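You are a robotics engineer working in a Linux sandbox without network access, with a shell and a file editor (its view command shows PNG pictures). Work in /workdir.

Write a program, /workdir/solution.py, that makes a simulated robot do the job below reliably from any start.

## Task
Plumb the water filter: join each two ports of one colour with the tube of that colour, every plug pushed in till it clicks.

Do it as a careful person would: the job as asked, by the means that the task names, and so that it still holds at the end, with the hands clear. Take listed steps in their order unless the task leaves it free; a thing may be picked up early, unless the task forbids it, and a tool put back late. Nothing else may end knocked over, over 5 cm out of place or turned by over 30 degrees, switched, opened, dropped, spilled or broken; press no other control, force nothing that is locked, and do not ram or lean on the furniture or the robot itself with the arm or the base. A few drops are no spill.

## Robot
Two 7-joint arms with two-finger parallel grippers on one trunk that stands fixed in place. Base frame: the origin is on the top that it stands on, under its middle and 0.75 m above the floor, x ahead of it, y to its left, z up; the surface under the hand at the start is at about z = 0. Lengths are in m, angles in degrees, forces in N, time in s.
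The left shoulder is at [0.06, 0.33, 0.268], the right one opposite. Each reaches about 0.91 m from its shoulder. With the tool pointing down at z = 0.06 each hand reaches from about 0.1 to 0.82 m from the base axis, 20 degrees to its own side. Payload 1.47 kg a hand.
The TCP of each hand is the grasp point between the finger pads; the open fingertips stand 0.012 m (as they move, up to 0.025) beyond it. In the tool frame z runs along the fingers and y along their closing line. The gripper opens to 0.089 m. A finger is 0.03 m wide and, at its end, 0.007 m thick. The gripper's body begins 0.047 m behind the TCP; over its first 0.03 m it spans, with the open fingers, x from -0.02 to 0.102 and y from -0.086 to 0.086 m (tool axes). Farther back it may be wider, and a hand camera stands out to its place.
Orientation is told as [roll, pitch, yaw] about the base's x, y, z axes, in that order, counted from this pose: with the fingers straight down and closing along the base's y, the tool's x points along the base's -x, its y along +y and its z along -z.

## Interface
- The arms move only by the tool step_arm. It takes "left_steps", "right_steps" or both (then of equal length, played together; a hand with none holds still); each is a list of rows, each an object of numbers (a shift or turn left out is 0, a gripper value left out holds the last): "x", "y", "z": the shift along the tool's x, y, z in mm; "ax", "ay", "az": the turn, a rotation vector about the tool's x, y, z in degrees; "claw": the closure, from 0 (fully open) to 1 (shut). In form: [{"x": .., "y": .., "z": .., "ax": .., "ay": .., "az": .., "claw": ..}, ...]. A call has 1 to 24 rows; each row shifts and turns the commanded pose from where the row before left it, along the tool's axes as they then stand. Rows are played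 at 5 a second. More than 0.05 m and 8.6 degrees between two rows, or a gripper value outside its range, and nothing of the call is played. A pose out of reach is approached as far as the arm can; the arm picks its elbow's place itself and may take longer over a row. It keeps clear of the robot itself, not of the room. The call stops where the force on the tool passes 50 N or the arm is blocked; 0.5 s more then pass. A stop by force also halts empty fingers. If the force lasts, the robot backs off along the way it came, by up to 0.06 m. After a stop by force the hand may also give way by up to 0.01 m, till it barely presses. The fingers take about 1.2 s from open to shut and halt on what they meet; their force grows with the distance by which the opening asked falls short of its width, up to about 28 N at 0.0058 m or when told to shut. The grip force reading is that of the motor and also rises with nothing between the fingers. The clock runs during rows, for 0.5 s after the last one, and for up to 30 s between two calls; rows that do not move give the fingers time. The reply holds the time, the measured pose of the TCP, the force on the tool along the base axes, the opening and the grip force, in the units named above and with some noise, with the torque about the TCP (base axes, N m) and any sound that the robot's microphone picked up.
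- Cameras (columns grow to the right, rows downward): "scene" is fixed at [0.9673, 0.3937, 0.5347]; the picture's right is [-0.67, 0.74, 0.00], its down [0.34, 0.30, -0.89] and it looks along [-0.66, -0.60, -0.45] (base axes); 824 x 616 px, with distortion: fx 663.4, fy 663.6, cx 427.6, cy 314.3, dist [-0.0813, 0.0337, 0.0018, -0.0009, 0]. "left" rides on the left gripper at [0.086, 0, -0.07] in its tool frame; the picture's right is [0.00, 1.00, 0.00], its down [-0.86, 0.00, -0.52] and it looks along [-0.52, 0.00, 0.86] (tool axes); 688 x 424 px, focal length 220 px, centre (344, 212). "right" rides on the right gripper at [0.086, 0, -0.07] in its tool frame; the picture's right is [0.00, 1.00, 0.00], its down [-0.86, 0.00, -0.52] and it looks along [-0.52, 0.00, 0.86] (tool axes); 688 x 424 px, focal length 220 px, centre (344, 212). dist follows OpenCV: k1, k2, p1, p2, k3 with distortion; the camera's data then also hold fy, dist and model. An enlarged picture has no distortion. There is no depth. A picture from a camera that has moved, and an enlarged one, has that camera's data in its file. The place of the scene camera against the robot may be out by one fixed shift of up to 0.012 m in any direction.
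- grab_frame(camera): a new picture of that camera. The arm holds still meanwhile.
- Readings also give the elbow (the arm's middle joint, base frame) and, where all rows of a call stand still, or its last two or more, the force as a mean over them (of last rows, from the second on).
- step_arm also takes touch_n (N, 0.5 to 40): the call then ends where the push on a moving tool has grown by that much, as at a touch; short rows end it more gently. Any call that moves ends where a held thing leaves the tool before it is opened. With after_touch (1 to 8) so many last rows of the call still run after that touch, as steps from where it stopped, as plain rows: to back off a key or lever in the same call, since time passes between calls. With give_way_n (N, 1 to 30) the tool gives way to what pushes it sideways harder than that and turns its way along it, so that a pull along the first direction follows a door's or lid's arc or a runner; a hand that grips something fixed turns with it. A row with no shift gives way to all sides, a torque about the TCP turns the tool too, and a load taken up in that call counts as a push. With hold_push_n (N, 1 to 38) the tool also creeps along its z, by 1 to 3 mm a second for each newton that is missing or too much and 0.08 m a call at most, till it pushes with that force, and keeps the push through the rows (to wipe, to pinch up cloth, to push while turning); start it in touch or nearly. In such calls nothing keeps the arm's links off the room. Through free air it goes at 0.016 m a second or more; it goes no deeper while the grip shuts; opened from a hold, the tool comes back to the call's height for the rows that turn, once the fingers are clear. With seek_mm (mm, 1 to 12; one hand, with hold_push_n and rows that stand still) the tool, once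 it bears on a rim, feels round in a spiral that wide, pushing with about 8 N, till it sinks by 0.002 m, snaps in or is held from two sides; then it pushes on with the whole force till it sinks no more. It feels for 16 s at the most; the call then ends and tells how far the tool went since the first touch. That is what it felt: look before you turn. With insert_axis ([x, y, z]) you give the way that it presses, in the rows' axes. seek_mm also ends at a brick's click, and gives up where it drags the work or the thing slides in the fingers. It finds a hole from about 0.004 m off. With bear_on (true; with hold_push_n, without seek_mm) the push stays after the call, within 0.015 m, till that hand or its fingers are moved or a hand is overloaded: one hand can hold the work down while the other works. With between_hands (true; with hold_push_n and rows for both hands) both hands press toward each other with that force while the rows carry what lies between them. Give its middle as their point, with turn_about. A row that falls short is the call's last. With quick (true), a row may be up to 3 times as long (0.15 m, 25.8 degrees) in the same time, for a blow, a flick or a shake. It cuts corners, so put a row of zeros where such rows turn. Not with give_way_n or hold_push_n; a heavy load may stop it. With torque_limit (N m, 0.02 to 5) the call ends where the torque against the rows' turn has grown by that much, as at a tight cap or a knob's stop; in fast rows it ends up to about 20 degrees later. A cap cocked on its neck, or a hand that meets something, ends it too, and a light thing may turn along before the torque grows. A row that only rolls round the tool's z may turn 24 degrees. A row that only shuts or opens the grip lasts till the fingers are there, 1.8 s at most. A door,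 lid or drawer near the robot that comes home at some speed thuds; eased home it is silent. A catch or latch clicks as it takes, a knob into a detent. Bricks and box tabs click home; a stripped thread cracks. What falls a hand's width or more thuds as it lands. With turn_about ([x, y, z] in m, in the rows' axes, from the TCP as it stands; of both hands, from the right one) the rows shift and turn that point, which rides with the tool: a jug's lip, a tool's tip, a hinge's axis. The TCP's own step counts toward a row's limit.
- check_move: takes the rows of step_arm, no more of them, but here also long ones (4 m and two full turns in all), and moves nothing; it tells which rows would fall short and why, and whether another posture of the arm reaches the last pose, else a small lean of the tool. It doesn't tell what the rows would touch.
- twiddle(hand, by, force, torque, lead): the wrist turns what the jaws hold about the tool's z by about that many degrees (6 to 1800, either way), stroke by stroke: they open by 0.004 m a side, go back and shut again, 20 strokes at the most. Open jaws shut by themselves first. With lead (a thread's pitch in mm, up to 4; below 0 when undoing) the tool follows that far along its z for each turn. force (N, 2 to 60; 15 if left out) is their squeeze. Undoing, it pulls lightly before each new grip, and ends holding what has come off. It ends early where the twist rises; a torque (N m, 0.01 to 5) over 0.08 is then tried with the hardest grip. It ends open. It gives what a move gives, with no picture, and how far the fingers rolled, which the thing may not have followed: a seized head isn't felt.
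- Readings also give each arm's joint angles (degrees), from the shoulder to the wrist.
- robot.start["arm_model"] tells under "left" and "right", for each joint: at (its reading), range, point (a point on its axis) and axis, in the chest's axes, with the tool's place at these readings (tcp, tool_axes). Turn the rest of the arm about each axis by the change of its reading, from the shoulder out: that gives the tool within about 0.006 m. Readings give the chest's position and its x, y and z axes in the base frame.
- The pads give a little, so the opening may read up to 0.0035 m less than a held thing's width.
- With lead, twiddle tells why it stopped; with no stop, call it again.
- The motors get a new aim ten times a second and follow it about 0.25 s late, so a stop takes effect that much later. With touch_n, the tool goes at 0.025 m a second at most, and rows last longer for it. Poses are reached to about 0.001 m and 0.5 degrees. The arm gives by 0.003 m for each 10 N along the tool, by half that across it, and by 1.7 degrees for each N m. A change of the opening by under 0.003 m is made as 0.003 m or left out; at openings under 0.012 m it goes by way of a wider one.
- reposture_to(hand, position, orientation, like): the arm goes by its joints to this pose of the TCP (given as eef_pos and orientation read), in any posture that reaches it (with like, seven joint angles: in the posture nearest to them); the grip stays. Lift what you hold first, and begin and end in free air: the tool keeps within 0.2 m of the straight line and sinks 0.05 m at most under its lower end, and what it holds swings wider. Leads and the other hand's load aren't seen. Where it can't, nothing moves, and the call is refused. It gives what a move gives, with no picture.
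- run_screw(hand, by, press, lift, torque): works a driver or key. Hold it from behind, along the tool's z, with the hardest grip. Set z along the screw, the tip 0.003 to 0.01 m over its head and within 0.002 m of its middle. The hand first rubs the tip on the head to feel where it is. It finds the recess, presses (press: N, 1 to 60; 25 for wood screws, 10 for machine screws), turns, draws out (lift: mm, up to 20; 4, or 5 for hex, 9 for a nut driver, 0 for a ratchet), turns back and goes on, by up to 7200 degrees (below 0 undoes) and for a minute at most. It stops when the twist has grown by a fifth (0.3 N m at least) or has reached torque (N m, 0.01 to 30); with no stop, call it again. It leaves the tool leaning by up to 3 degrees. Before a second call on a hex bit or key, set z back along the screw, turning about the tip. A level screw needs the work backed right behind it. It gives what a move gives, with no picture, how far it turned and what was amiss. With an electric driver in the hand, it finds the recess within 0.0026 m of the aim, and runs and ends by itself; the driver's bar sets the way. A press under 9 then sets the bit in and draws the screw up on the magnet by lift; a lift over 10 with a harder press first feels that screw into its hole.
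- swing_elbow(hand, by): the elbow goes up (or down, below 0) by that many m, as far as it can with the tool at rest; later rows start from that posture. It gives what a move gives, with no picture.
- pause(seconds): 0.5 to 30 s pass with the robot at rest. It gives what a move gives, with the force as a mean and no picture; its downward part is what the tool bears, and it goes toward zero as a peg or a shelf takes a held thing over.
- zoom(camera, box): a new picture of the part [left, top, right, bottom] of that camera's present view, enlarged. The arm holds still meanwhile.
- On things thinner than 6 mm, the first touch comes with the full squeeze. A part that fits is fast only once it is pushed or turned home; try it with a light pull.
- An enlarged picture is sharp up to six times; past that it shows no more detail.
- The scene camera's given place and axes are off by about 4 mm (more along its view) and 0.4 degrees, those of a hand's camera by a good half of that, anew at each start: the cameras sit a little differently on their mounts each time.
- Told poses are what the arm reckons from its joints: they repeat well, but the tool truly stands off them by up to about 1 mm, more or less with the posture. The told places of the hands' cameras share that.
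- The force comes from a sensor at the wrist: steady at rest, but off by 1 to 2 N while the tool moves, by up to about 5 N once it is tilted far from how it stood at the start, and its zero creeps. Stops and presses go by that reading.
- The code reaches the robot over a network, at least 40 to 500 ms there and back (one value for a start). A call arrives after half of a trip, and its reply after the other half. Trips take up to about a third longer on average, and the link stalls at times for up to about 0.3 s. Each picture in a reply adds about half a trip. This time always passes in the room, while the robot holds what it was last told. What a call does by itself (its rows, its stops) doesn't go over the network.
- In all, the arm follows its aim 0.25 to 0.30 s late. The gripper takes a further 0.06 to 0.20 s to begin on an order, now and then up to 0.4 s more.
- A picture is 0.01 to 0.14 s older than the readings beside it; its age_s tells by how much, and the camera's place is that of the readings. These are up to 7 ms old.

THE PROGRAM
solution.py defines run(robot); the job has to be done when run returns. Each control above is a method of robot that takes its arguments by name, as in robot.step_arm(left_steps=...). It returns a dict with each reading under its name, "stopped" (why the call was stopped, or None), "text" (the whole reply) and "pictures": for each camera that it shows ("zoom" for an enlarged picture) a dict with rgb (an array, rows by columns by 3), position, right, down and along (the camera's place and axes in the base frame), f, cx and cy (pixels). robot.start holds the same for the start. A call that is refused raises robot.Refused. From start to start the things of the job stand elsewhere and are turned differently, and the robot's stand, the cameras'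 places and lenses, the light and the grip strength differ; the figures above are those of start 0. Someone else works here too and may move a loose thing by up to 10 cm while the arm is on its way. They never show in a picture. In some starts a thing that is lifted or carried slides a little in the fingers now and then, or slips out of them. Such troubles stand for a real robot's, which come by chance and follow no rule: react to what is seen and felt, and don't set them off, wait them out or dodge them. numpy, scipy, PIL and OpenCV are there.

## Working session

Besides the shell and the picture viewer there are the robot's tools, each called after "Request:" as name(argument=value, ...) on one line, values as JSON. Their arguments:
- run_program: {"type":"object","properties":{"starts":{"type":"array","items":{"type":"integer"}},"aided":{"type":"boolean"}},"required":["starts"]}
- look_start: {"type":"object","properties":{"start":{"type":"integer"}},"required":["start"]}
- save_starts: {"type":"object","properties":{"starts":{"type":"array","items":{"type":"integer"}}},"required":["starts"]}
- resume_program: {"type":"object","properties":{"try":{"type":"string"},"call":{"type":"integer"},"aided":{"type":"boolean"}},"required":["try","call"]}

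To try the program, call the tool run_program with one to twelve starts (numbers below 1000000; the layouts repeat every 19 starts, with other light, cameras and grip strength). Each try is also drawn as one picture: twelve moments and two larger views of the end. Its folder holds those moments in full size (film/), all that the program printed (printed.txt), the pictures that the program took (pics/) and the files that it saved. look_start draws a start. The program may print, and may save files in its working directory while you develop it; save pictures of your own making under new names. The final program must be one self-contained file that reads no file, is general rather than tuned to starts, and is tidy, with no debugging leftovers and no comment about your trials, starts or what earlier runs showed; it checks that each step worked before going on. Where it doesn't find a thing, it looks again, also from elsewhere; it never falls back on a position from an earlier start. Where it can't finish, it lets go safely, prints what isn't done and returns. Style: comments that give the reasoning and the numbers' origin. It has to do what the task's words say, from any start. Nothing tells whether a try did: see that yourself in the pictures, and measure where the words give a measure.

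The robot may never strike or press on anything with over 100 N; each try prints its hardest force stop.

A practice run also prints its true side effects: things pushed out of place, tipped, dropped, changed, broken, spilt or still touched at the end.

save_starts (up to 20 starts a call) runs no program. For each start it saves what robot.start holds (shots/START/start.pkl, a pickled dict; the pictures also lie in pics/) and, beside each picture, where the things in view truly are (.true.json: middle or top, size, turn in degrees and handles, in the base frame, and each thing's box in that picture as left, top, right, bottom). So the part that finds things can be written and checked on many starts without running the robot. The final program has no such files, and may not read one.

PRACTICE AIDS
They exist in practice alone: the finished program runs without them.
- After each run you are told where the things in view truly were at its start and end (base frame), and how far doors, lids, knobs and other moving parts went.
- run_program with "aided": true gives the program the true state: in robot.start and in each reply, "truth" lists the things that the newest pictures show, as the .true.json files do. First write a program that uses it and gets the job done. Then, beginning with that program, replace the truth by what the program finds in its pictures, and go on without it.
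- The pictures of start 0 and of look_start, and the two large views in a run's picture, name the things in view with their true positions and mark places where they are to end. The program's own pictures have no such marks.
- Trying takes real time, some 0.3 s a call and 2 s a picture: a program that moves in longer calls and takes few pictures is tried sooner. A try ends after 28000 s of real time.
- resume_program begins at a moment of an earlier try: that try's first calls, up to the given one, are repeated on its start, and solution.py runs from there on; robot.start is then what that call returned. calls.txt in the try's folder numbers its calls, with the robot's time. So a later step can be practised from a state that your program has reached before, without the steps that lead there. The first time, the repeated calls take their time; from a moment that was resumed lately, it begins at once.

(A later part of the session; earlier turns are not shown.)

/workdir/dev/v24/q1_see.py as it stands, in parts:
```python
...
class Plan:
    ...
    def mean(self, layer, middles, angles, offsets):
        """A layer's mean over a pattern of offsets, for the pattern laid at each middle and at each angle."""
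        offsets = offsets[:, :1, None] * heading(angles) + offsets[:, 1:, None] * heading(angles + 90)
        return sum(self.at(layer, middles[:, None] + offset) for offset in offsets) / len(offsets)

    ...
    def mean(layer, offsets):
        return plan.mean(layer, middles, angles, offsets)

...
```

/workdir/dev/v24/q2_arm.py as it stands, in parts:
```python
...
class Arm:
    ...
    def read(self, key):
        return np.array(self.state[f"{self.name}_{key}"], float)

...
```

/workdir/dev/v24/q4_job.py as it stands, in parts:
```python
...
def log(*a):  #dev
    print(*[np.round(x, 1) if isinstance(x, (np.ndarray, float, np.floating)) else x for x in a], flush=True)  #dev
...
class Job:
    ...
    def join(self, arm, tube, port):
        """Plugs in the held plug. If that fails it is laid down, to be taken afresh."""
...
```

View /tmp/m134.png

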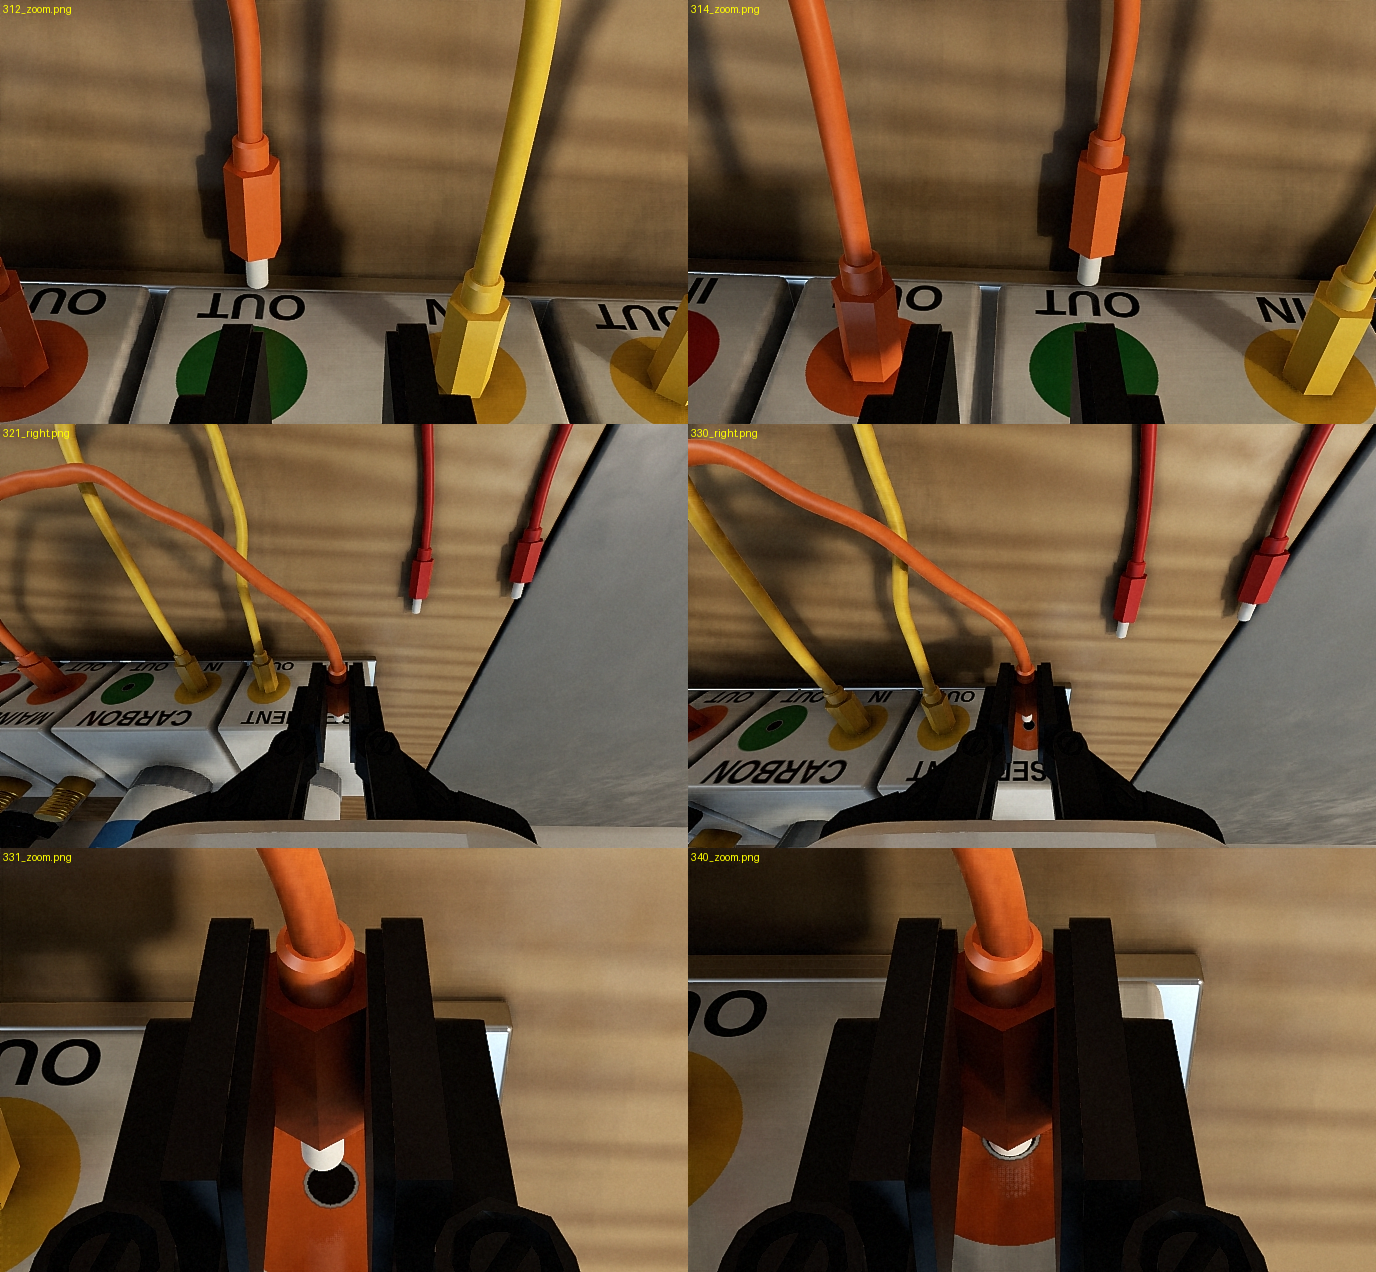

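```bash
cd /workdir && cat > dev/t21.py <<'EOF'
import re,glob,sys
import numpy as np
rows=[]
for f in sorted(sum([glob.glob(f'runs/{r}*/log.txt') for r in sys.argv[1:]],[])):
    close=None
    for l in open(f):
        m=re.match(r'   close (\w) d(\S+) s(\S+) a(\S+) q\S+ z (\S+) pitch (\S+)',l)
        if m: close=m.groups(); first=True
        if l.startswith('>> recheck'): close=None
        m=re.match(r'   gap (\S+) held \[(.*?)\]',l)
        if m: gap,held=float(m[1]),[float(x) for x in m[2].split()]
        m=re.match(r'   in hand \[(.*?)\] tip moved \[(.*?)\] match (\d+)',l)
        if m: mv=[float(x) for x in m[2].split()]
        if l.startswith('   push') and close and first:
            first=False
            tr=[tuple(map(float,x)) for x in re.findall(r'(-?[\d.]+):(-?\d+)',l)]
            rows.append((f[5:16],close,gap,held,mv,'FAILED' in l,tr))
print(len(rows),'first pushes; failed',sum(r[5] for r in rows))
for r in rows:
    if r[5] or np.hypot(r[4][0],r[4][2])>1.3 or r[6][-1][1]>20 or max(x[1] for x in r[6])>20:
        print(r[0],'d%s a%s z%s p%s'%(r[1][1],r[1][3],r[1][4],r[1][5]),r[2],r[3][0],r[3][2],r[4],'FAIL' if r[5] else 'ok',' '.join('%.1f:%d'%x for x in r[6][:3]),'..',' '.join('%.1f:%d'%x for x in r[6][-2:]))
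near=[r for r in rows if float(r[1][1])<36]
print('near',len(near),sum(r[5] for r in near))
for r in near: print('  ',r[0],'d%s a%s z%s p%s'%(r[1][1],r[1][3],r[1][4],r[1][5]),r[2],r[3][0],r[3][2],r[4],'FAIL' if r[5] else 'ok')
EOF
python3 dev/t21.py 021 022 024
```

```text
414 first pushes; failed 66
021_start38 d82 a-4 z6.9 p-0.5 14.7 -5.3 20.1 [0.5, -0.6, -0.4] ok -0.7:0 -0.1:3 2.2:4 .. 9.1:22 13.3:19
021_start41 d57 a34 z6.9 p-1.0 14.1 -4.4 20.2 [-2.2, 0.7, 1.5] ok -0.8:0 1.2:0 1.9:3 .. 13.8:22 16.3:21
021_start43 d109 a-13 z7.6 p3.8 14.7 -4.6 17.6 [-1.0, 0.5, 0.7] ok -0.7:0 0.9:0 1.7:3 .. 11.6:21 15.6:18
021_start43 d33 a-17 z7.2 p4.9 14.7 -6.4 18.8 [-1.4, 0.4, 1.2] ok -0.4:0 0.7:0 2.1:2 .. 12.3:26 18.1:22
021_start43 d118 a2 z6.5 p-0.5 15.3 -5.4 19.3 [-2.0, 0.6, 1.4] ok -1.0:0 0.5:1 0.6:4 .. 10.9:19 15.6:16
021_start43 d50 a26 z7.8 p0.3 13.2 -5.3 18.5 [-1.9, -0.1, 1.3] FAIL -1.4:0 0.8:0 1.8:3 .. 1.7:9 1.7:13
021_start43 d80 a47 z6.7 p2.7 14.1 -5.8 18.7 [-0.2, 0.0, 0.2] FAIL -0.5:0 1.0:0 1.4:4 .. 1.5:8 1.4:12
021_start49 d84 a-48 z6.2 p-0.7 14.0 -4.9 21.1 [-0.3, -1.1, 0.2] ok -1.0:0 1.6:0 2.8:2 .. 10.6:22 15.1:17
021_start49 d32 a16 z6.8 p3.7 14.3 -4.8 19.9 [-1.2, -0.6, 0.9] ok -1.4:0 0.6:0 2.8:1 .. 12.5:14 16.6:12
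021_start51 d49 a-27 z7.4 p-0.6 14.3 -4.0 19.6 [0.2, -1.4, -0.2] ok -0.4:0 1.3:1 2.2:2 .. 9.5:23 16.0:12
021_start54 d80 a2 z10.5 p0.2 14.9 -5.0 17.3 [-2.4, 0.3, 1.7] ok -1.5:0 0.9:0 2.1:2 .. 11.3:18 15.6:15
021_start54 d77 a-2 z9.2 p-0.4 14.9 -5.1 17.8 [-2.5, -0.0, 1.7] ok -1.4:0 0.9:0 2.3:2 .. 12.5:17 16.1:13
021_start54 d87 a-8 z6.1 p-0.0 14.9 -5.4 19.8 [0.8, -1.0, -0.5] ok -2.0:0 0.1:1 1.5:2 .. 9.4:23 15.0:19
021_start56 d104 a29 z6.9 p4.2 14.7 -5.4 17.9 [-0.7, -1.8, 0.5] FAIL -1.0:0 0.9:0 1.0:4 .. 1.2:7 1.3:11
021_start56 d51 a-27 z6.6 p-0.8 14.5 -5.7 19.7 [-0.7, -2.0, 0.5] ok -0.8:0 0.1:2 1.1:4 .. 12.0:22 16.6:20
021_start56 d30 a-13 z6.3 p-1.5 14.5 -5.0 20.7 [0.8, -1.3, -0.5] ok -1.4:0 1.0:1 1.7:3 .. 8.7:21 14.3:16
021_start56 d47 a-27 z6.8 p-1.2 14.0 -5.0 19.9 [0.4, -0.7, -0.3] ok -1.3:0 0.7:1 1.4:3 .. 9.2:22 13.7:17
021_start56 d79 a3 z6.7 p-0.0 14.7 -6.2 20.0 [-1.7, -0.8, 1.2] ok -0.9:0 1.2:0 1.6:3 .. 12.0:17 15.9:13
021_start56 d82 a46 z7.5 p-1.2 13.5 -5.6 19.5 [1.4, -0.5, -0.9] ok -1.8:0 -1.0:2 1.1:2 .. 8.7:26 14.4:21
022_start57 d100 a-28 z7.0 p-0.0 14.7 -4.9 19.8 [0.5, 0.8, -0.3] FAIL -1.4:0 0.0:1 1.8:2 .. 7.2:7 7.7:9
022_start57 d109 a-26 z6.7 p-0.7 15.2 -5.0 21.0 [0.5, 0.6, -0.3] ok -1.1:0 0.7:0 2.3:2 .. 10.4:27 16.0:19
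022_start57 d50 a-28 z7.6 p-0.7 14.4 -4.9 19.5 [0.6, 0.3, -0.4] FAIL -0.9:0 1.3:1 2.2:3 .. 15.1:26 15.1:28
022_start57 d92 a52 z7.3 p-0.0 14.4 -6.5 20.2 [0.2, 0.0, -0.2] FAIL -2.0:0 0.5:0 1.1:2 .. 9.1:5 9.7:8
022_start57 d86 a7 z7.9 p-0.4 15.2 -5.0 19.9 [0.4, 0.3, -0.3] FAIL -0.8:0 0.3:2 0.4:7 .. 7.9:7 8.3:10
022_start57 d49 a-28 z7.3 p-1.8 14.4 -5.3 20.8 [0.7, 0.2, -0.5] ok -1.4:0 0.9:0 2.2:2 .. 8.5:25 15.8:17
022_start57 d86 a49 z6.9 p-1.3 14.1 -4.7 20.9 [0.2, 0.2, -0.2] ok -1.1:0 0.9:0 1.2:4 .. 10.2:24 16.3:17
022_start59 d146 a1 z8.0 p1.5 14.8 -5.6 19.5 [-0.7, 0.9, 0.4] FAIL -1.3:0 0.5:0 1.9:2 .. 8.7:7 9.4:9
022_start59 d46 a-29 z8.4 p0.7 14.8 -5.1 19.4 [0.1, 0.9, -0.1] FAIL -1.4:0 0.6:0 2.1:2 .. 19.3:27 20.4:29
022_start59 d69 a-1 z8.4 p-0.1 15.2 -5.6 19.5 [1.1, 1.1, -0.8] ok -1.6:0 0.2:2 1.8:3 .. 9.4:25 14.4:18
022_start59 d72 a51 z9.7 p1.3 14.4 -5.4 17.5 [0.7, 0.9, -0.5] FAIL -0.6:0 0.9:1 1.7:3 .. 6.7:6 7.4:8
022_start59 d31 a-15 z7.4 p6.1 14.4 -4.7 20.9 [-2.4, 0.3, 2.2] ok -1.3:0 0.7:0 2.4:1 .. 12.9:20 17.3:16
022_start59 d76 a-2 z6.8 p-0.2 14.8 -5.2 19.7 [-0.5, -1.7, 0.4] FAIL -1.7:0 0.2:0 2.0:2 .. 7.6:5 8.3:8
022_start62 d130 a30 z5.9 p0.0 15.2 -5.7 20.8 [0.0, 0.0, 0.0] FAIL -1.1:0 1.2:0 1.1:4 .. 8.6:7 9.0:9
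022_start62 d51 a-29 z7.1 p-0.3 14.4 -4.6 19.8 [-0.0, -0.1, -0.0] FAIL -1.5:0 0.8:0 2.1:2 .. 20.5:27 23.3:27
022_start62 d84 a48 z7.3 p0.6 14.0 -5.0 19.5 [-0.2, 0.0, 0.2] FAIL -1.1:0 0.5:1 1.2:4 .. 8.6:7 9.4:10
022_start63 d124 a8 z7.8 p-0.1 14.8 -4.3 19.0 [0.6, 0.9, -0.4] FAIL -0.6:0 0.9:1 1.8:3 .. 6.8:6 7.2:8
022_start63 d51 a-29 z7.0 p-0.3 14.3 -5.5 20.0 [0.4, 0.6, -0.3] FAIL -0.9:0 0.9:1 2.3:2 .. 21.4:27 23.1:28
022_start63 d83 a49 z6.7 p0.2 14.3 -5.3 20.0 [-0.2, 1.1, 0.2] FAIL -1.3:0 0.9:0 2.1:2 .. 7.5:6 8.2:9
022_start63 d79 a-3 z7.5 p-0.7 15.1 -4.8 19.7 [0.4, 0.7, -0.3] FAIL -1.0:0 0.6:1 1.6:3 .. 7.1:7 7.9:10
022_start65 d48 a1 z7.0 p0.6 14.7 -4.6 19.7 [-0.1, 0.6, 0.1] FAIL -0.9:0 0.9:0 1.7:2 .. 8.9:7 9.5:9
022_start65 d56 a-30 z7.8 p0.2 14.5 -4.3 19.1 [-1.1, 1.2, 0.8] ok -1.2:0 0.9:0 1.4:3 .. 11.3:15 14.8:9
022_start66 d108 a16 z7.3 p1.7 14.8 -5.6 18.9 [-0.3, 0.9, 0.3] FAIL -2.3:0 -0.0:0 2.0:2 .. 7.3:7 8.0:9
022_start66 d50 a-28 z7.5 p-0.3 14.4 -4.7 19.4 [0.4, 0.7, -0.3] FAIL -1.3:0 0.3:0 2.2:2 .. 16.1:27 16.8:28
022_start66 d81 a46 z7.1 p0.2 13.7 -5.4 19.3 [0.6, -0.3, -0.4] FAIL -1.0:0 1.3:0 2.5:2 .. 8.3:6 8.9:8
022_start66 d32 a-15 z6.5 p-0.8 14.4 -5.0 20.5 [-0.0, -0.9, -0.0] ok -1.2:0 0.2:0 2.2:1 .. 10.3:21 16.0:15
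022_start66 d86 a8 z7.9 p0.4 14.8 -5.6 18.8 [0.2, -0.8, -0.2] FAIL -0.6:0 0.2:1 1.4:3 .. 6.9:7 7.4:10
022_start66 d51 a-27 z8.1 p-0.8 14.8 -5.4 18.9 [0.7, -0.6, -0.5] ok -1.8:0 0.6:2 1.4:4 .. 8.0:21 13.8:21
022_start67 d171 a23 z7.3 p0.2 14.7 -4.3 19.5 [0.3, -0.7, -0.2] FAIL -2.0:0 0.3:0 2.0:2 .. 7.7:6 8.6:9
022_start67 d52 a-29 z8.8 p-0.4 14.5 -4.8 18.3 [0.7, -1.0, -0.5] FAIL -1.5:0 0.2:1 1.6:4 .. 17.9:27 18.2:30
022_start67 d86 a49 z7.5 p-0.1 14.5 -4.4 19.3 [-1.0, 0.6, 0.7] FAIL -1.2:0 0.8:0 1.4:3 .. 8.9:7 9.9:11
022_start67 d50 a-13 z7.2 p-0.2 15.2 -4.5 19.8 [-0.1, 0.4, 0.1] ok -0.9:0 0.3:0 0.9:4 .. 10.9:22 15.0:15
022_start67 d32 a-16 z9.5 p-0.3 14.5 -4.4 17.2 [1.3, -0.1, -0.9] ok -1.2:0 0.6:1 1.1:3 .. 8.6:17 12.7:13
022_start67 d87 a7 z7.6 p-0.4 14.7 -5.3 19.1 [0.4, 0.5, -0.3] FAIL -1.1:0 1.1:0 2.0:2 .. 7.6:6 8.4:9
022_start67 d51 a-27 z9.0 p-0.9 14.5 -4.9 18.0 [1.1, 0.5, -0.8] ok -1.5:0 0.3:1 1.4:3 .. 8.9:23 14.1:18
022_start67 d83 a-14 z8.3 p-4.8 14.7 -4.6 23.2 [-1.2, 0.7, 0.8] FAIL -1.3:0 0.7:0 2.2:2 .. 2.4:9 2.6:13
022_start67 d34 a-23 z10.7 p6.5 14.7 -4.8 18.4 [2.7, 0.9, -2.5] FAIL -2.4:2 -0.7:3 0.6:4 .. 6.1:28 6.1:29
022_start68 d149 a-12 z7.2 p-0.9 14.9 -5.6 20.0 [0.5, -1.1, -0.4] FAIL -0.9:0 0.5:1 1.9:3 .. 6.6:5 7.5:8
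022_start68 d129 a7 z6.1 p-0.4 14.9 -5.6 20.6 [0.2, -0.9, -0.2] FAIL -1.4:0 0.6:0 0.6:5 .. 0.7:7 0.7:11
022_start68 d84 a47 z6.6 p-1.7 14.5 -5.3 20.9 [0.8, -0.5, -0.6] FAIL -1.0:0 1.0:1 1.1:4 .. 21.5:24 21.6:28
022_start68 d50 a28 z6.7 p-0.6 14.5 -4.8 20.2 [0.5, -0.5, -0.3] FAIL -1.7:0 1.1:0 1.1:4 .. 7.9:6 8.8:8
022_start68 d105 a7 z7.6 p-0.2 14.9 -5.3 19.2 [1.1, -0.7, -0.8] ok -1.7:0 0.2:1 1.1:3 .. 8.1:14 12.0:11
022_start68 d84 a-9 z6.0 p0.4 14.9 -4.6 20.1 [0.3, 0.3, -0.2] FAIL -0.6:0 1.2:0 2.0:2 .. 7.7:6 8.5:9
022_start70 d63 a5 z6.8 p0.5 14.8 -4.7 19.7 [-0.1, -0.9, 0.1] FAIL -0.8:0 0.5:2 2.0:3 .. 7.9:7 8.6:9
022_start70 d87 a10 z8.3 p0.3 15.2 -5.0 18.3 [1.1, 0.6, -0.8] ok -1.6:2 0.3:3 1.1:5 .. 7.8:15 12.0:12
022_start70 d51 a-28 z6.5 p-0.6 14.4 -5.1 20.5 [-0.1, -0.9, 0.1] FAIL -1.2:0 0.9:0 2.5:2 .. 16.3:27 17.6:28
022_start70 d85 a49 z6.2 p-0.3 14.1 -5.3 20.6 [0.1, -0.6, -0.1] FAIL -1.5:0 0.5:0 0.9:3 .. 9.2:7 9.7:9
022_start70 d32 a-14 z6.9 p-0.8 14.4 -4.7 20.4 [0.6, -0.8, -0.4] ok -1.3:0 0.0:2 0.2:5 .. 9.8:25 13.8:22
022_start70 d123 a8 z7.0 p-0.7 14.8 -5.5 19.9 [0.4, 0.4, -0.3] FAIL -1.3:0 0.8:0 1.7:2 .. 7.4:6 8.1:9
022_start70 d88 a51 z7.6 p3.7 14.8 -4.5 17.9 [-1.1, 1.0, 0.8] ok -1.0:0 0.9:0 1.3:4 .. 10.6:19 14.3:14
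022_start73 d102 a36 z8.1 p0.2 14.8 -5.8 18.9 [1.7, -1.7, -1.0] FAIL -2.1:2 0.3:3 1.5:4 .. 7.1:12 7.8:14
022_start73 d53 a-30 z6.3 p-0.1 14.0 -5.0 20.3 [-0.1, 0.3, 0.1] FAIL -1.5:0 0.4:0 1.4:3 .. 21.8:24 25.2:21
022_start73 d37 a-14 z8.6 p6.6 14.8 -4.9 17.7 [0.5, -1.2, -0.3] FAIL -1.4:0 0.5:1 1.9:3 .. 7.2:7 7.8:10
022_start73 d73 a-5 z5.9 p0.0 14.8 -5.8 20.8 [-2.3, -1.0, 1.7] FAIL -1.1:0 1.5:0 2.2:2 .. 2.2:8 2.2:11
022_start73 d145 a-73 z7.0 p-0.4 13.7 -4.9 19.9 [0.1, 0.2, -0.1] FAIL -0.6:0 0.5:0 1.0:4 .. 1.8:6 1.8:12
022_start73 d115 a-10 z7.6 p1.3 14.8 -5.2 18.6 [0.5, 0.2, -0.4] FAIL -1.3:0 0.9:1 2.2:3 .. 7.4:7 7.8:9
022_start74 d85 a-9 z6.5 p0.2 14.8 -5.2 20.4 [0.1, -0.5, -0.1] FAIL -1.1:0 0.5:1 0.6:4 .. 8.7:7 9.5:10
022_start74 d47 a-28 z7.7 p-0.1 14.0 -5.3 19.5 [-0.3, -0.3, 0.2] FAIL -1.2:0 0.8:0 0.8:4 .. 21.6:26 22.5:28
022_start74 d86 a49 z8.1 p0.2 14.0 -5.7 19.1 [0.1, -0.3, -0.1] FAIL -1.2:0 0.7:0 1.2:2 .. 8.8:7 9.3:10
022_start74 d31 a-14 z7.9 p-0.6 14.4 -5.1 19.4 [0.7, -0.3, -0.5] ok -1.2:0 1.0:0 2.0:2 .. 9.1:21 14.6:15
022_start74 d82 a8 z6.2 p-0.7 14.8 -4.9 20.5 [0.3, -0.0, -0.2] FAIL -0.5:0 0.7:2 2.5:2 .. 8.0:6 8.6:9
022_start74 d49 a-27 z7.2 p-1.2 14.4 -4.7 19.8 [0.6, 0.3, -0.4] ok -0.9:0 0.9:1 2.1:3 .. 9.8:21 13.9:18
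022_start75 d130 a30 z6.5 p1.1 14.7 -5.7 19.8 [-0.0, 0.2, -0.0] FAIL -0.5:0 0.7:3 0.9:6 .. 8.2:7 8.5:9
022_start75 d49 a-27 z7.5 p0.6 14.4 -5.4 19.0 [-0.0, 0.5, 0.0] FAIL -1.3:0 0.9:0 1.8:2 .. 21.8:28 22.5:29
022_start75 d91 a21 z6.6 p0.0 14.7 -5.3 20.2 [-1.5, -1.6, 1.1] ok -0.9:0 1.2:0 2.5:1 .. 12.4:14 16.6:12
022_start75 d76 a43 z8.1 p-0.1 13.4 -5.4 18.7 [0.2, 0.2, -0.2] FAIL -1.3:1 -0.2:3 1.7:3 .. 6.7:5 7.5:8
022_start75 d32 a-14 z8.3 p5.0 14.4 -5.9 17.8 [-1.2, -0.7, 0.9] ok -0.9:0 0.9:0 1.8:2 .. 9.0:19 16.2:15
022_start75 d117 a-2 z7.4 p-2.8 14.7 -4.9 20.5 [0.0, -0.5, -0.0] FAIL -1.0:0 0.9:1 2.1:3 .. 7.3:7 7.9:10
022_start75 d87 a49 z7.4 p0.2 14.4 -5.0 19.1 [0.8, -0.6, -0.5] ok -0.9:0 0.2:0 2.0:1 .. 10.2:25 15.2:19
024_start76 d31 a8 z10.2 p-4.9 13.6 -5.0 18.9 [3.0, 0.7, -2.1] FAIL -4.4:1 -0.4:-1 2.2:-3 .. 2.7:9 2.9:12
024_start76 d29 a0 z8.8 p-6.7 13.3 -4.7 20.7 [2.5, 1.0, -1.8] FAIL -2.7:2 -1.7:3 -0.4:4 .. 0.0:7 0.6:12
024_start76 d30 a0 z9.1 p-6.7 13.3 -5.1 20.1 [2.7, 1.0, -1.9] FAIL -2.5:2 -0.3:1 0.3:3 .. 1.1:11 1.5:13
024_start76 d29 a-0 z9.2 p-5.7 13.3 -4.9 20.1 [2.2, 0.8, -1.5] FAIL -2.0:1 -0.1:2 0.8:4 .. 0.9:10 1.4:11
024_start76 d29 a-0 z8.4 p-6.2 13.3 -4.3 20.7 [2.1, 0.8, -1.5] FAIL -1.4:2 -0.4:3 0.7:4 .. 1.0:8 1.5:12
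024_start76 d29 a3 z8.2 p-8.2 13.6 -4.7 22.1 [3.2, 0.7, -2.3] FAIL -2.8:1 -2.0:4 -0.7:6 .. -0.5:9 -0.1:11
024_start76 d30 a0 z9.5 p-5.1 13.3 -5.9 19.6 [2.4, 0.7, -1.7] FAIL -3.5:3 -2.4:5 -0.7:5 .. 2.7:10 3.1:15
024_start76 d30 a6 z7.6 p-2.8 13.3 -5.5 19.9 [1.4, -0.7, -1.0] ok -0.7:0 0.8:1 1.7:3 .. 7.1:26 15.7:25
024_start77 d29 a-6 z7.9 p1.8 14.3 -6.4 18.1 [-1.5, -0.9, 1.0] ok -1.2:0 1.2:0 1.9:2 .. 11.7:16 15.7:13
024_start77 d56 a33 z6.8 p-0.8 14.0 -5.4 20.3 [0.6, -1.1, -0.4] ok -0.4:0 0.5:3 2.8:3 .. 10.8:26 14.7:19
024_start77 d35 a-12 z9.2 p11.4 14.8 -4.6 18.0 [0.9, -1.1, -0.8] ok -1.4:0 0.2:2 2.1:3 .. 8.9:27 15.5:21
024_start78 d30 a-6 z6.9 p3.1 14.4 -4.4 18.7 [-2.0, 0.3, 1.4] ok -1.1:0 1.5:0 2.6:0 .. 12.5:17 17.0:11
024_start78 d33 a-7 z9.7 p11.6 14.7 -4.9 18.0 [1.0, -0.7, -0.8] ok -0.8:0 0.6:1 1.3:4 .. 9.9:24 14.3:19
024_start79 d194 a15 z6.0 p0.1 14.8 -4.1 20.5 [-0.4, 0.4, 0.3] FAIL -0.3:0 1.0:0 1.2:4 .. 1.1:8 1.5:12
024_start79 d31 a-6 z10.8 p9.2 14.8 -5.5 17.6 [1.2, 0.6, -1.0] ok -1.9:1 -1.3:4 1.1:4 .. 10.2:25 15.4:19
024_start80 d49 a-26 z6.2 p-1.0 14.4 -5.6 20.9 [0.1, -0.8, -0.1] ok -1.8:0 0.3:2 2.1:2 .. 9.7:23 15.7:16
024_start80 d57 a-27 z7.1 p-0.3 14.9 -5.4 19.8 [1.0, -0.5, -0.7] ok -1.2:0 -0.5:3 1.5:3 .. 8.9:23 13.1:16
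024_start80 d48 a-27 z7.7 p-0.6 14.9 -5.5 19.3 [0.5, -0.8, -0.4] ok -0.9:1 -0.5:3 1.6:3 .. 9.2:21 13.4:21
024_start80 d29 a-8 z6.2 p-1.0 14.4 -5.1 21.1 [-1.2, -1.2, 0.8] ok -1.3:0 0.3:0 2.0:1 .. 12.5:15 16.1:11
024_start81 d50 a-28 z6.3 p-0.7 14.5 -5.6 20.8 [0.2, -0.8, -0.2] ok -0.8:0 0.5:0 2.1:2 .. 9.8:24 13.7:25
024_start81 d28 a-6 z7.0 p4.3 14.5 -6.1 18.6 [-0.2, 0.6, 0.2] ok -1.1:0 1.0:0 1.8:3 .. 11.4:24 15.6:21
024_start81 d86 a9 z7.1 p0.0 15.1 -5.2 20.0 [0.4, 0.3, -0.3] ok -0.9:1 -0.4:4 1.6:3 .. 9.1:22 13.1:18
024_start81 d31 a-7 z8.7 p11.1 14.7 -5.3 18.0 [0.5, 0.7, -0.4] FAIL -1.3:0 0.7:1 2.3:2 .. 9.5:27 9.7:29
024_start82 d125 a8 z6.2 p-0.7 14.8 -4.6 21.1 [-0.2, -0.9, 0.1] FAIL -0.8:0 0.8:0 0.9:4 .. 0.8:9 1.0:13
024_start82 d57 a33 z7.2 p-1.5 14.0 -5.0 19.8 [0.2, 0.9, -0.1] ok -1.0:0 0.9:0 2.0:3 .. 9.2:24 14.0:21
024_start83 d55 a-30 z7.3 p-0.4 14.4 -4.8 19.4 [0.9, 0.5, -0.6] ok -1.5:0 0.5:2 1.8:4 .. 8.5:22 14.1:15
024_start84 d32 a-24 z7.8 p-4.9 13.5 -5.6 21.6 [2.1, -0.0, -1.5] FAIL -1.5:2 -1.0:4 1.1:4 .. 2.1:11 3.5:13
024_start84 d28 a-2 z10.2 p7.2 14.7 -4.6 18.0 [1.7, -0.7, -1.2] ok -1.5:1 -0.5:2 1.4:4 .. 7.8:27 17.1:14
024_start85 d51 a-28 z8.3 p-0.2 14.5 -5.7 18.6 [1.3, 0.4, -0.9] ok -1.6:0 -1.1:2 1.2:3 .. 8.6:16 12.7:9
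024_start85 d31 a-7 z9.6 p10.1 14.9 -5.0 17.7 [0.7, 0.3, -0.6] ok -1.0:0 0.9:1 2.1:3 .. 10.4:25 15.6:19
024_start87 d147 a-11 z7.2 p0.1 14.7 -5.8 20.8 [0.4, 0.6, -0.3] FAIL -1.1:0 1.2:1 1.2:5 .. 1.4:7 1.4:12
024_start87 d31 a-8 z10.0 p6.5 14.7 -5.1 17.0 [1.5, 0.4, -1.0] ok -1.5:2 -0.8:4 1.8:3 .. 8.3:25 13.9:19
024_start87 d50 a28 z6.7 p2.8 14.3 -5.5 20.4 [-1.0, 1.0, 0.7] FAIL -1.2:0 1.0:0 1.3:3 .. 1.2:8 1.2:12
024_start87 d84 a8 z6.0 p0.2 14.7 -5.8 21.7 [-1.5, 1.2, 1.1] ok -0.8:0 1.0:0 2.3:2 .. 11.9:16 16.0:13
024_start87 d28 a6 z6.7 p-2.8 14.3 -5.6 20.9 [1.2, -0.8, -0.9] FAIL -0.6:0 0.5:2 2.3:2 .. 9.6:27 11.1:28
near 51 11
   021_start38 d33 a15 z5.9 p0.1 14.3 -5.3 21.0 [0.0, -0.6, -0.0] ok
   021_start41 d30 a-16 z6.9 p3.6 14.3 -5.9 19.8 [-0.5, 0.6, 0.4] ok
   021_start43 d33 a-17 z7.2 p4.9 14.7 -6.4 18.8 [-1.4, 0.4, 1.2] ok
   021_start44 d31 a-14 z8.2 p0.2 14.5 -4.8 18.6 [0.4, -1.0, -0.3] ok
   021_start48 d32 a-15 z7.3 p-0.7 14.5 -5.3 19.5 [0.2, 0.3, -0.2] ok
   021_start49 d32 a16 z6.8 p3.7 14.3 -4.8 19.9 [-1.2, -0.6, 0.9] ok
   021_start51 d31 a-14 z8.4 p2.3 14.3 -5.3 18.4 [-0.6, -1.4, 0.5] ok
   021_start52 d31 a-14 z8.1 p0.3 14.4 -5.6 18.8 [0.6, 1.6, -0.4] ok
   021_start54 d29 a14 z6.5 p-0.3 14.4 -5.0 20.4 [0.1, -1.1, -0.0] ok
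   021_start56 d30 a-13 z6.3 p-1.5 14.5 -5.0 20.7 [0.8, -1.3, -0.5] ok
   022_start57 d33 a-15 z7.9 p-0.7 14.4 -4.9 19.7 [0.5, 0.0, -0.3] ok
   022_start59 d31 a-15 z7.4 p6.1 14.4 -4.7 20.9 [-2.4, 0.3, 2.2] ok
   022_start63 d32 a-15 z7.4 p0.1 14.3 -4.9 19.2 [0.5, 0.6, -0.4] ok
   022_start66 d32 a-15 z6.5 p-0.8 14.4 -5.0 20.5 [-0.0, -0.9, -0.0] ok
   022_start67 d32 a-16 z9.5 p-0.3 14.5 -4.4 17.2 [1.3, -0.1, -0.9] ok
   022_start67 d34 a-23 z10.7 p6.5 14.7 -4.8 18.4 [2.7, 0.9, -2.5] FAIL
   022_start68 d33 a15 z6.3 p-1.3 14.5 -5.0 20.5 [0.3, 0.4, -0.2] ok
   022_start70 d32 a-14 z6.9 p-0.8 14.4 -4.7 20.4 [0.6, -0.8, -0.4] ok
   022_start73 d33 a16 z6.2 p1.6 14.4 -5.9 19.9 [-0.5, 0.1, 0.4] ok
   022_start74 d31 a-14 z7.9 p-0.6 14.4 -5.1 19.4 [0.7, -0.3, -0.5] ok
   022_start75 d35 a-19 z7.0 p0.5 14.4 -5.0 20.2 [0.5, 0.3, -0.4] ok
   022_start75 d32 a-14 z8.3 p5.0 14.4 -5.9 17.8 [-1.2, -0.7, 0.9] ok
   024_start76 d31 a8 z10.2 p-4.9 13.6 -5.0 18.9 [3.0, 0.7, -2.1] FAIL
   024_start76 d29 a0 z8.8 p-6.7 13.3 -4.7 20.7 [2.5, 1.0, -1.8] FAIL
   024_start76 d30 a0 z9.1 p-6.7 13.3 -5.1 20.1 [2.7, 1.0, -1.9] FAIL
   024_start76 d29 a-0 z9.2 p-5.7 13.3 -4.9 20.1 [2.2, 0.8, -1.5] FAIL
   024_start76 d29 a-0 z8.4 p-6.2 13.3 -4.3 20.7 [2.1, 0.8, -1.5] FAIL
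   024_start76 d29 a3 z8.2 p-8.2 13.6 -4.7 22.1 [3.2, 0.7, -2.3] FAIL
   024_start76 d30 a0 z9.5 p-5.1 13.3 -5.9 19.6 [2.4, 0.7, -1.7] FAIL
   024_start76 d30 a6 z7.6 p-2.8 13.3 -5.5 19.9 [1.4, -0.7, -1.0] ok
   024_start77 d29 a-6 z7.9 p1.8 14.3 -6.4 18.1 [-1.5, -0.9, 1.0] ok
   024_start77 d35 a-12 z9.2 p11.4 14.8 -4.6 18.0 [0.9, -1.1, -0.8] ok
   024_start78 d30 a-6 z6.9 p3.1 14.4 -4.4 18.7 [-2.0, 0.3, 1.4] ok
   024_start78 d33 a-7 z9.7 p11.6 14.7 -4.9 18.0 [1.0, -0.7, -0.8] ok
   024_start79 d28 a-7 z6.5 p0.0 14.4 -4.6 20.3 [-0.2, 0.2, 0.2] ok
   024_start79 d31 a-6 z10.8 p9.2 14.8 -5.5 17.6 [1.2, 0.6, -1.0] ok
   024_start80 d29 a-8 z6.2 p-1.0 14.4 -5.1 21.1 [-1.2, -1.2, 0.8] ok
   024_start80 d33 a-8 z9.8 p12.2 14.9 -5.6 17.9 [-0.2, 0.9, 0.2] ok
   024_start81 d28 a-6 z7.0 p4.3 14.5 -6.1 18.6 [-0.2, 0.6, 0.2] ok
   024_start81 d31 a-7 z8.7 p11.1 14.7 -5.3 18.0 [0.5, 0.7, -0.4] FAIL
   024_start82 d29 a-7 z7.1 p1.7 14.4 -5.5 19.4 [-0.5, -0.7, 0.4] ok
   024_start83 d29 a-7 z6.6 p1.3 14.4 -4.9 19.8 [-0.5, 0.5, 0.4] ok
   024_start84 d30 a-7 z7.6 p1.7 14.4 -4.9 18.6 [-0.1, -0.6, 0.1] ok
   024_start84 d32 a-24 z7.8 p-4.9 13.5 -5.6 21.6 [2.1, -0.0, -1.5] FAIL
   024_start84 d28 a-2 z10.2 p7.2 14.7 -4.6 18.0 [1.7, -0.7, -1.2] ok
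   024_start85 d28 a-7 z6.0 p-0.0 14.5 -6.1 20.9 [0.3, 0.6, -0.2] ok
   024_start85 d31 a-7 z9.6 p10.1 14.9 -5.0 17.7 [0.7, 0.3, -0.6] ok
   024_start86 d29 a-8 z6.6 p1.0 14.5 -5.2 20.0 [-0.2, -0.8, 0.2] ok
   024_start86 d33 a-18 z9.7 p7.6 14.8 -4.7 18.1 [0.2, -0.8, -0.2] ok
   024_start87 d31 a-8 z10.0 p6.5 14.7 -5.1 17.0 [1.5, 0.4, -1.0] ok
   024_start87 d28 a6 z6.7 p-2.8 14.3 -5.6 20.9 [1.2, -0.8, -0.9] FAIL
```

```bash
cd /workdir && cat > dev/t22.py <<'EOF'
import re,glob,sys
import numpy as np
import matplotlib; matplotlib.use('Agg'); import matplotlib.pyplot as P
R=[]
for f in sorted(sum([glob.glob(f'runs/{r}*/log.txt') for r in sys.argv[1:]],[])):
    close=None; pend=None
    for l in open(f):
        m=re.match(r'   close (\w) d(\S+) s(\S+) a(\S+) q\S+ z (\S+) pitch (\S+)',l)
        if m: close=m.groups(); first=True
        if l.startswith('>> recheck'): close=None
        m=re.match(r'   in hand \[(.*?)\] tip moved \[(.*?)\] match (\d+)',l)
        if m: mv=[float(x) for x in m[2].split()]
        if l.startswith('   push') and close and first:
            first=False
            tr=[tuple(map(float,x)) for x in re.findall(r'(-?[\d.]+):(-?\d+)',l)]
            pend=tr if '*' in l and 'deaf' not in l and 'fake' not in l else None
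        m=re.match(r'   offset \[(.*?)\]',l)
        if m and pend:
            o=[float(x) for x in m[1].split()]
            R.append([float(close[1]),float(close[4]),float(close[5]),mv[0],mv[2],pend[-1][0],o[2],max(x[1] for x in pend)]); pend=None
R=np.array(R); print(len(R))
fig,A=P.subplots(2,3,figsize=(14,8)); c=np.where(R[:,0]<36,'r','b')
for a,(i,j,t) in zip(A.ravel(),[(3,5,'shift out vs click depth'),(4,6,'shift z vs offset z'),(4,7,'shift z vs force'),(1,4,'z vs shift z'),(2,4,'pitch vs shift z'),(6,7,'offset z vs force')]):
    a.scatter(R[:,i],R[:,j],c=c,s=10); a.set_title(t+' %s'%np.round(np.polyfit(R[:,i],R[:,j],1),2)); a.grid()
P.tight_layout(); P.savefig('/tmp/m135.png',dpi=80)
EOF
python3 dev/t22.py 018 021 022 024
```

```text
Traceback (most recent call last):
  File "/workdir/dev/t22.py", line 3, in <module>
    import matplotlib; matplotlib.use('Agg'); import matplotlib.pyplot as P
    ^^^^^^^^^^^^^^^^^
ModuleNotFoundError: No module named 'matplotlib'
```

View /tmp/m135.png

```text
The path /tmp/m135.png does not exist. Please provide a valid path.
```

```bash
cd /workdir && python3 - <<'EOF'
s=open('dev/t22.py').read()
s=s.replace("import matplotlib; matplotlib.use('Agg'); import matplotlib.pyplot as P\n","")
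s=s[:s.index("fig,A")]+'''
for i,j,t,edges in [(3,5,'shift out vs click depth',[-9,-1.5,-.8,-.3,.3,.8,1.2,9]),(4,6,'shift z vs offset z',[-9,-.85,-.5,-.2,.2,.6,1.1,9]),(4,7,'shift z vs force',[-9,-.85,-.5,-.2,.2,.6,1.1,9]),(1,4,'z vs shift z',[0,6.3,7,7.7,8.5,9.5,30]),(2,4,'pitch vs shift z',[-30,-2,-.8,.5,2,5,30]),(2,7,'pitch vs force',[-30,-2,-.8,.5,2,5,30])]:
    print(t,np.round(np.polyfit(R[:,i],R[:,j],1),2),' | '.join('%.1f: %.1f+-%.1f (%d)'%(R[m,i].mean(),R[m,j].mean(),R[m,j].std(),m.sum()) for a,b in zip(edges,edges[1:]) if (m:=(R[:,i]>a)&(R[:,i]<=b)).any()))
'''
open('dev/t22.py','w').write(s)
EOF
python3 dev/t22.py 021 022 024
```

```text
348
shift out vs click depth [-0.9  14.29] -2.0: 16.2+-0.6 (10) | -1.1: 15.6+-1.1 (11) | -0.5: 14.6+-0.8 (48) | 0.1: 14.2+-0.7 (161) | 0.6: 13.7+-0.9 (92) | 1.0: 13.2+-1.2 (20) | 1.4: 14.4+-1.6 (6)
shift z vs offset z [-0.41  0.39] -1.0: 0.4+-0.9 (7) | -0.6: 0.8+-0.7 (41) | -0.3: 0.5+-0.6 (121) | 0.0: 0.4+-0.5 (118) | 0.4: 0.1+-0.6 (43) | 0.9: 0.1+-0.6 (10) | 1.5: -0.0+-0.7 (8)
shift z vs force [-1.24 16.24] -1.0: 23.3+-4.3 (7) | -0.6: 18.0+-4.1 (41) | -0.3: 16.2+-3.0 (121) | 0.0: 15.7+-2.4 (118) | 0.4: 15.0+-1.6 (43) | 0.9: 16.2+-2.5 (10) | 1.5: 19.5+-3.0 (8)
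z vs shift z [-0.05  0.29] 6.1: -0.0+-0.3 (98) | 6.7: 0.1+-0.4 (99) | 7.4: -0.2+-0.5 (79) | 8.1: -0.2+-0.4 (37) | 9.0: -0.4+-0.7 (13) | 10.7: -0.2+-0.6 (22)
pitch vs shift z [ 0.01 -0.08] -2.6: -0.3+-0.3 (10) | -1.1: -0.2+-0.5 (33) | -0.0: -0.1+-0.4 (203) | 1.1: 0.1+-0.3 (74) | 3.5: 0.7+-0.4 (11) | 9.9: -0.3+-0.7 (17)
pitch vs force [ 0.05 16.3 ] -2.6: 16.7+-3.8 (10) | -1.1: 20.0+-3.5 (33) | -0.0: 16.0+-2.6 (203) | 1.1: 14.6+-0.9 (74) | 3.5: 18.4+-3.8 (11) | 9.9: 18.9+-5.2 (17)
```

```bash
cd /workdir && for s in 81 82 84 87; do echo "== $s"; grep -B9 -A5 -E "^!! " runs/024_start$s/log.txt | grep -E "^!!|^>>|push|STOP|close|down|gap|high|laid" | cut -c1-210 | sed 's/; the commanded pose is now.*\[(/ [(/'; done
```

```text
== 81
   close y d31 s-193 a-7 q0.00 z 8.7 pitch 11.1
   down False [ 0.5  1.1 -1.3] z 26.9 [ 0.2 -0.4 -0.1]
   gap 14.7 held [-5.3  0.  18. ] [ 0.3 -0.5 -0. ]
   in hand [-4.8 -0.7 18.3] tip moved [ 0.5  0.7 -0.4] match 94 gap 14.7
   push -1.3:-0 0.7:1 2.3:2 3.3:4 4.2:6 7.2:4 7.8:7 8.2:11 8.8:13 8.9:17 8.9:19 9.2:22 9.5:27 9.7:29 side [29.  -3.9 -3.1] FAILED
!! the stem went in, but no click was heard
>> b d84 s571 a-10 q0.98 left cost -0.35 to 10
   close b d86 s571 a-8 q0.00 z 7.7 pitch 1.5
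   down False [ 0.4  0.1 -0.7] z 25.6 [-0.9 -0.9  2.9]
   gap 14.7 held [-6.3  0.  18.4] [ 0.2 -0.5  3.2]
   STOP stopped in row 6 (left hand): the held thing left the tool [('left', array([437.1, 609.4, 105.7]), array([-0.2, -0.2,  1.1]))]
!! stopped in row 6 (left hand): the held thing left the tool; the commanded pose is now the measured one
== 82
>> o d147 s-110 a-2 q0.99 right cost 0.07 to [  85.  -640.4]
   close o d149 s-109 a0 q0.00 z 7.6 pitch -0.4
   down True [-0.4  0.4  0.1] z 26.1 [ 0.4 -0.2  0.9]
   gap 14.8 held [-4.6  0.  18.9] [ 0.6 -0.1  0.4]
   STOP stopped in row 6 (right hand): the held thing left the tool [('right', array([431.1, -25. , 105.6]), array([0.6, 0. , 0.2]))]
!! stopped in row 6 (right hand): the held thing left the tool; the commanded pose is now the measured one
>> y d76 s-508 a-2 q0.98 right cost -0.36 to 1
   close y d78 s-509 a-2 q0.00 z 6.8 pitch -0.3
   down True [ 0.3 -0.2  1.1] z 26.3 [ 0.  -0.2  1. ]
   gap 14.8 held [-5.3 -0.  19.9] [ 0.4 -0.3  0.6]
   STOP stopped in row 6 (right hand): the held thing left the tool [('right', array([ 338. , -421.7,  105.1]), array([ 0.5, -0.1,  0.6]))]
!! stopped in row 6 (right hand): the held thing left the tool; the commanded pose is now the measured one
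== 84
   down True [ 1.1 -0.2  1.8] z 27.4 [-1.2 -1.   0. ]
   gap 13.5 held [-5.6  0.  21.6] [-1.1 -0.9  0.6]
   in hand [-3.4 -0.  22.9] tip moved [ 2.1 -0.  -1.5] match 96 gap 13.5
   push -1.5:2 -1.0:4 1.1:4 1.4:7 1.6:10 2.1:11 3.5:13 side [12.6 -0.  -2. ] FAILED
   laid z 30.8
!! the plug has slid in the fingers
>> y d41 s-166 a-19 q0.94 right cost 0.10 to 2
   close y d45 s-165 a-20 q0.00 z 9.8 pitch 11.4
   down True [ 1.1  0.7 35.2] z 64.4 [-1.3 -1.2  1.6]
!! a finger came down on something
Setback at 1286 s: a finger came down on something
== 87
   close b d28 s190 a6 q0.00 z 6.7 pitch -2.8
   down True [ 1.  -0.3  2. ] z 26.8 [0.3 0.1 0.3]
   gap 14.3 held [-5.6 -0.  20.9] [0.2 0.1 0.4]
   in hand [-4.3  0.8 21.7] tip moved [ 1.2 -0.8 -0.9] match 95 gap 14.3
   push -0.6:-0 0.5:2 2.3:2 3.4:4 3.8:5 7.2:5 7.3:8 7.2:10 7.3:13 7.5:15 7.6:18 7.8:21 8.0:22 8.3:26 9.6:27 11.1:28 side [28.4 -1.5 -1.4] FAILED
!! the stem went in, but no click was heard
```

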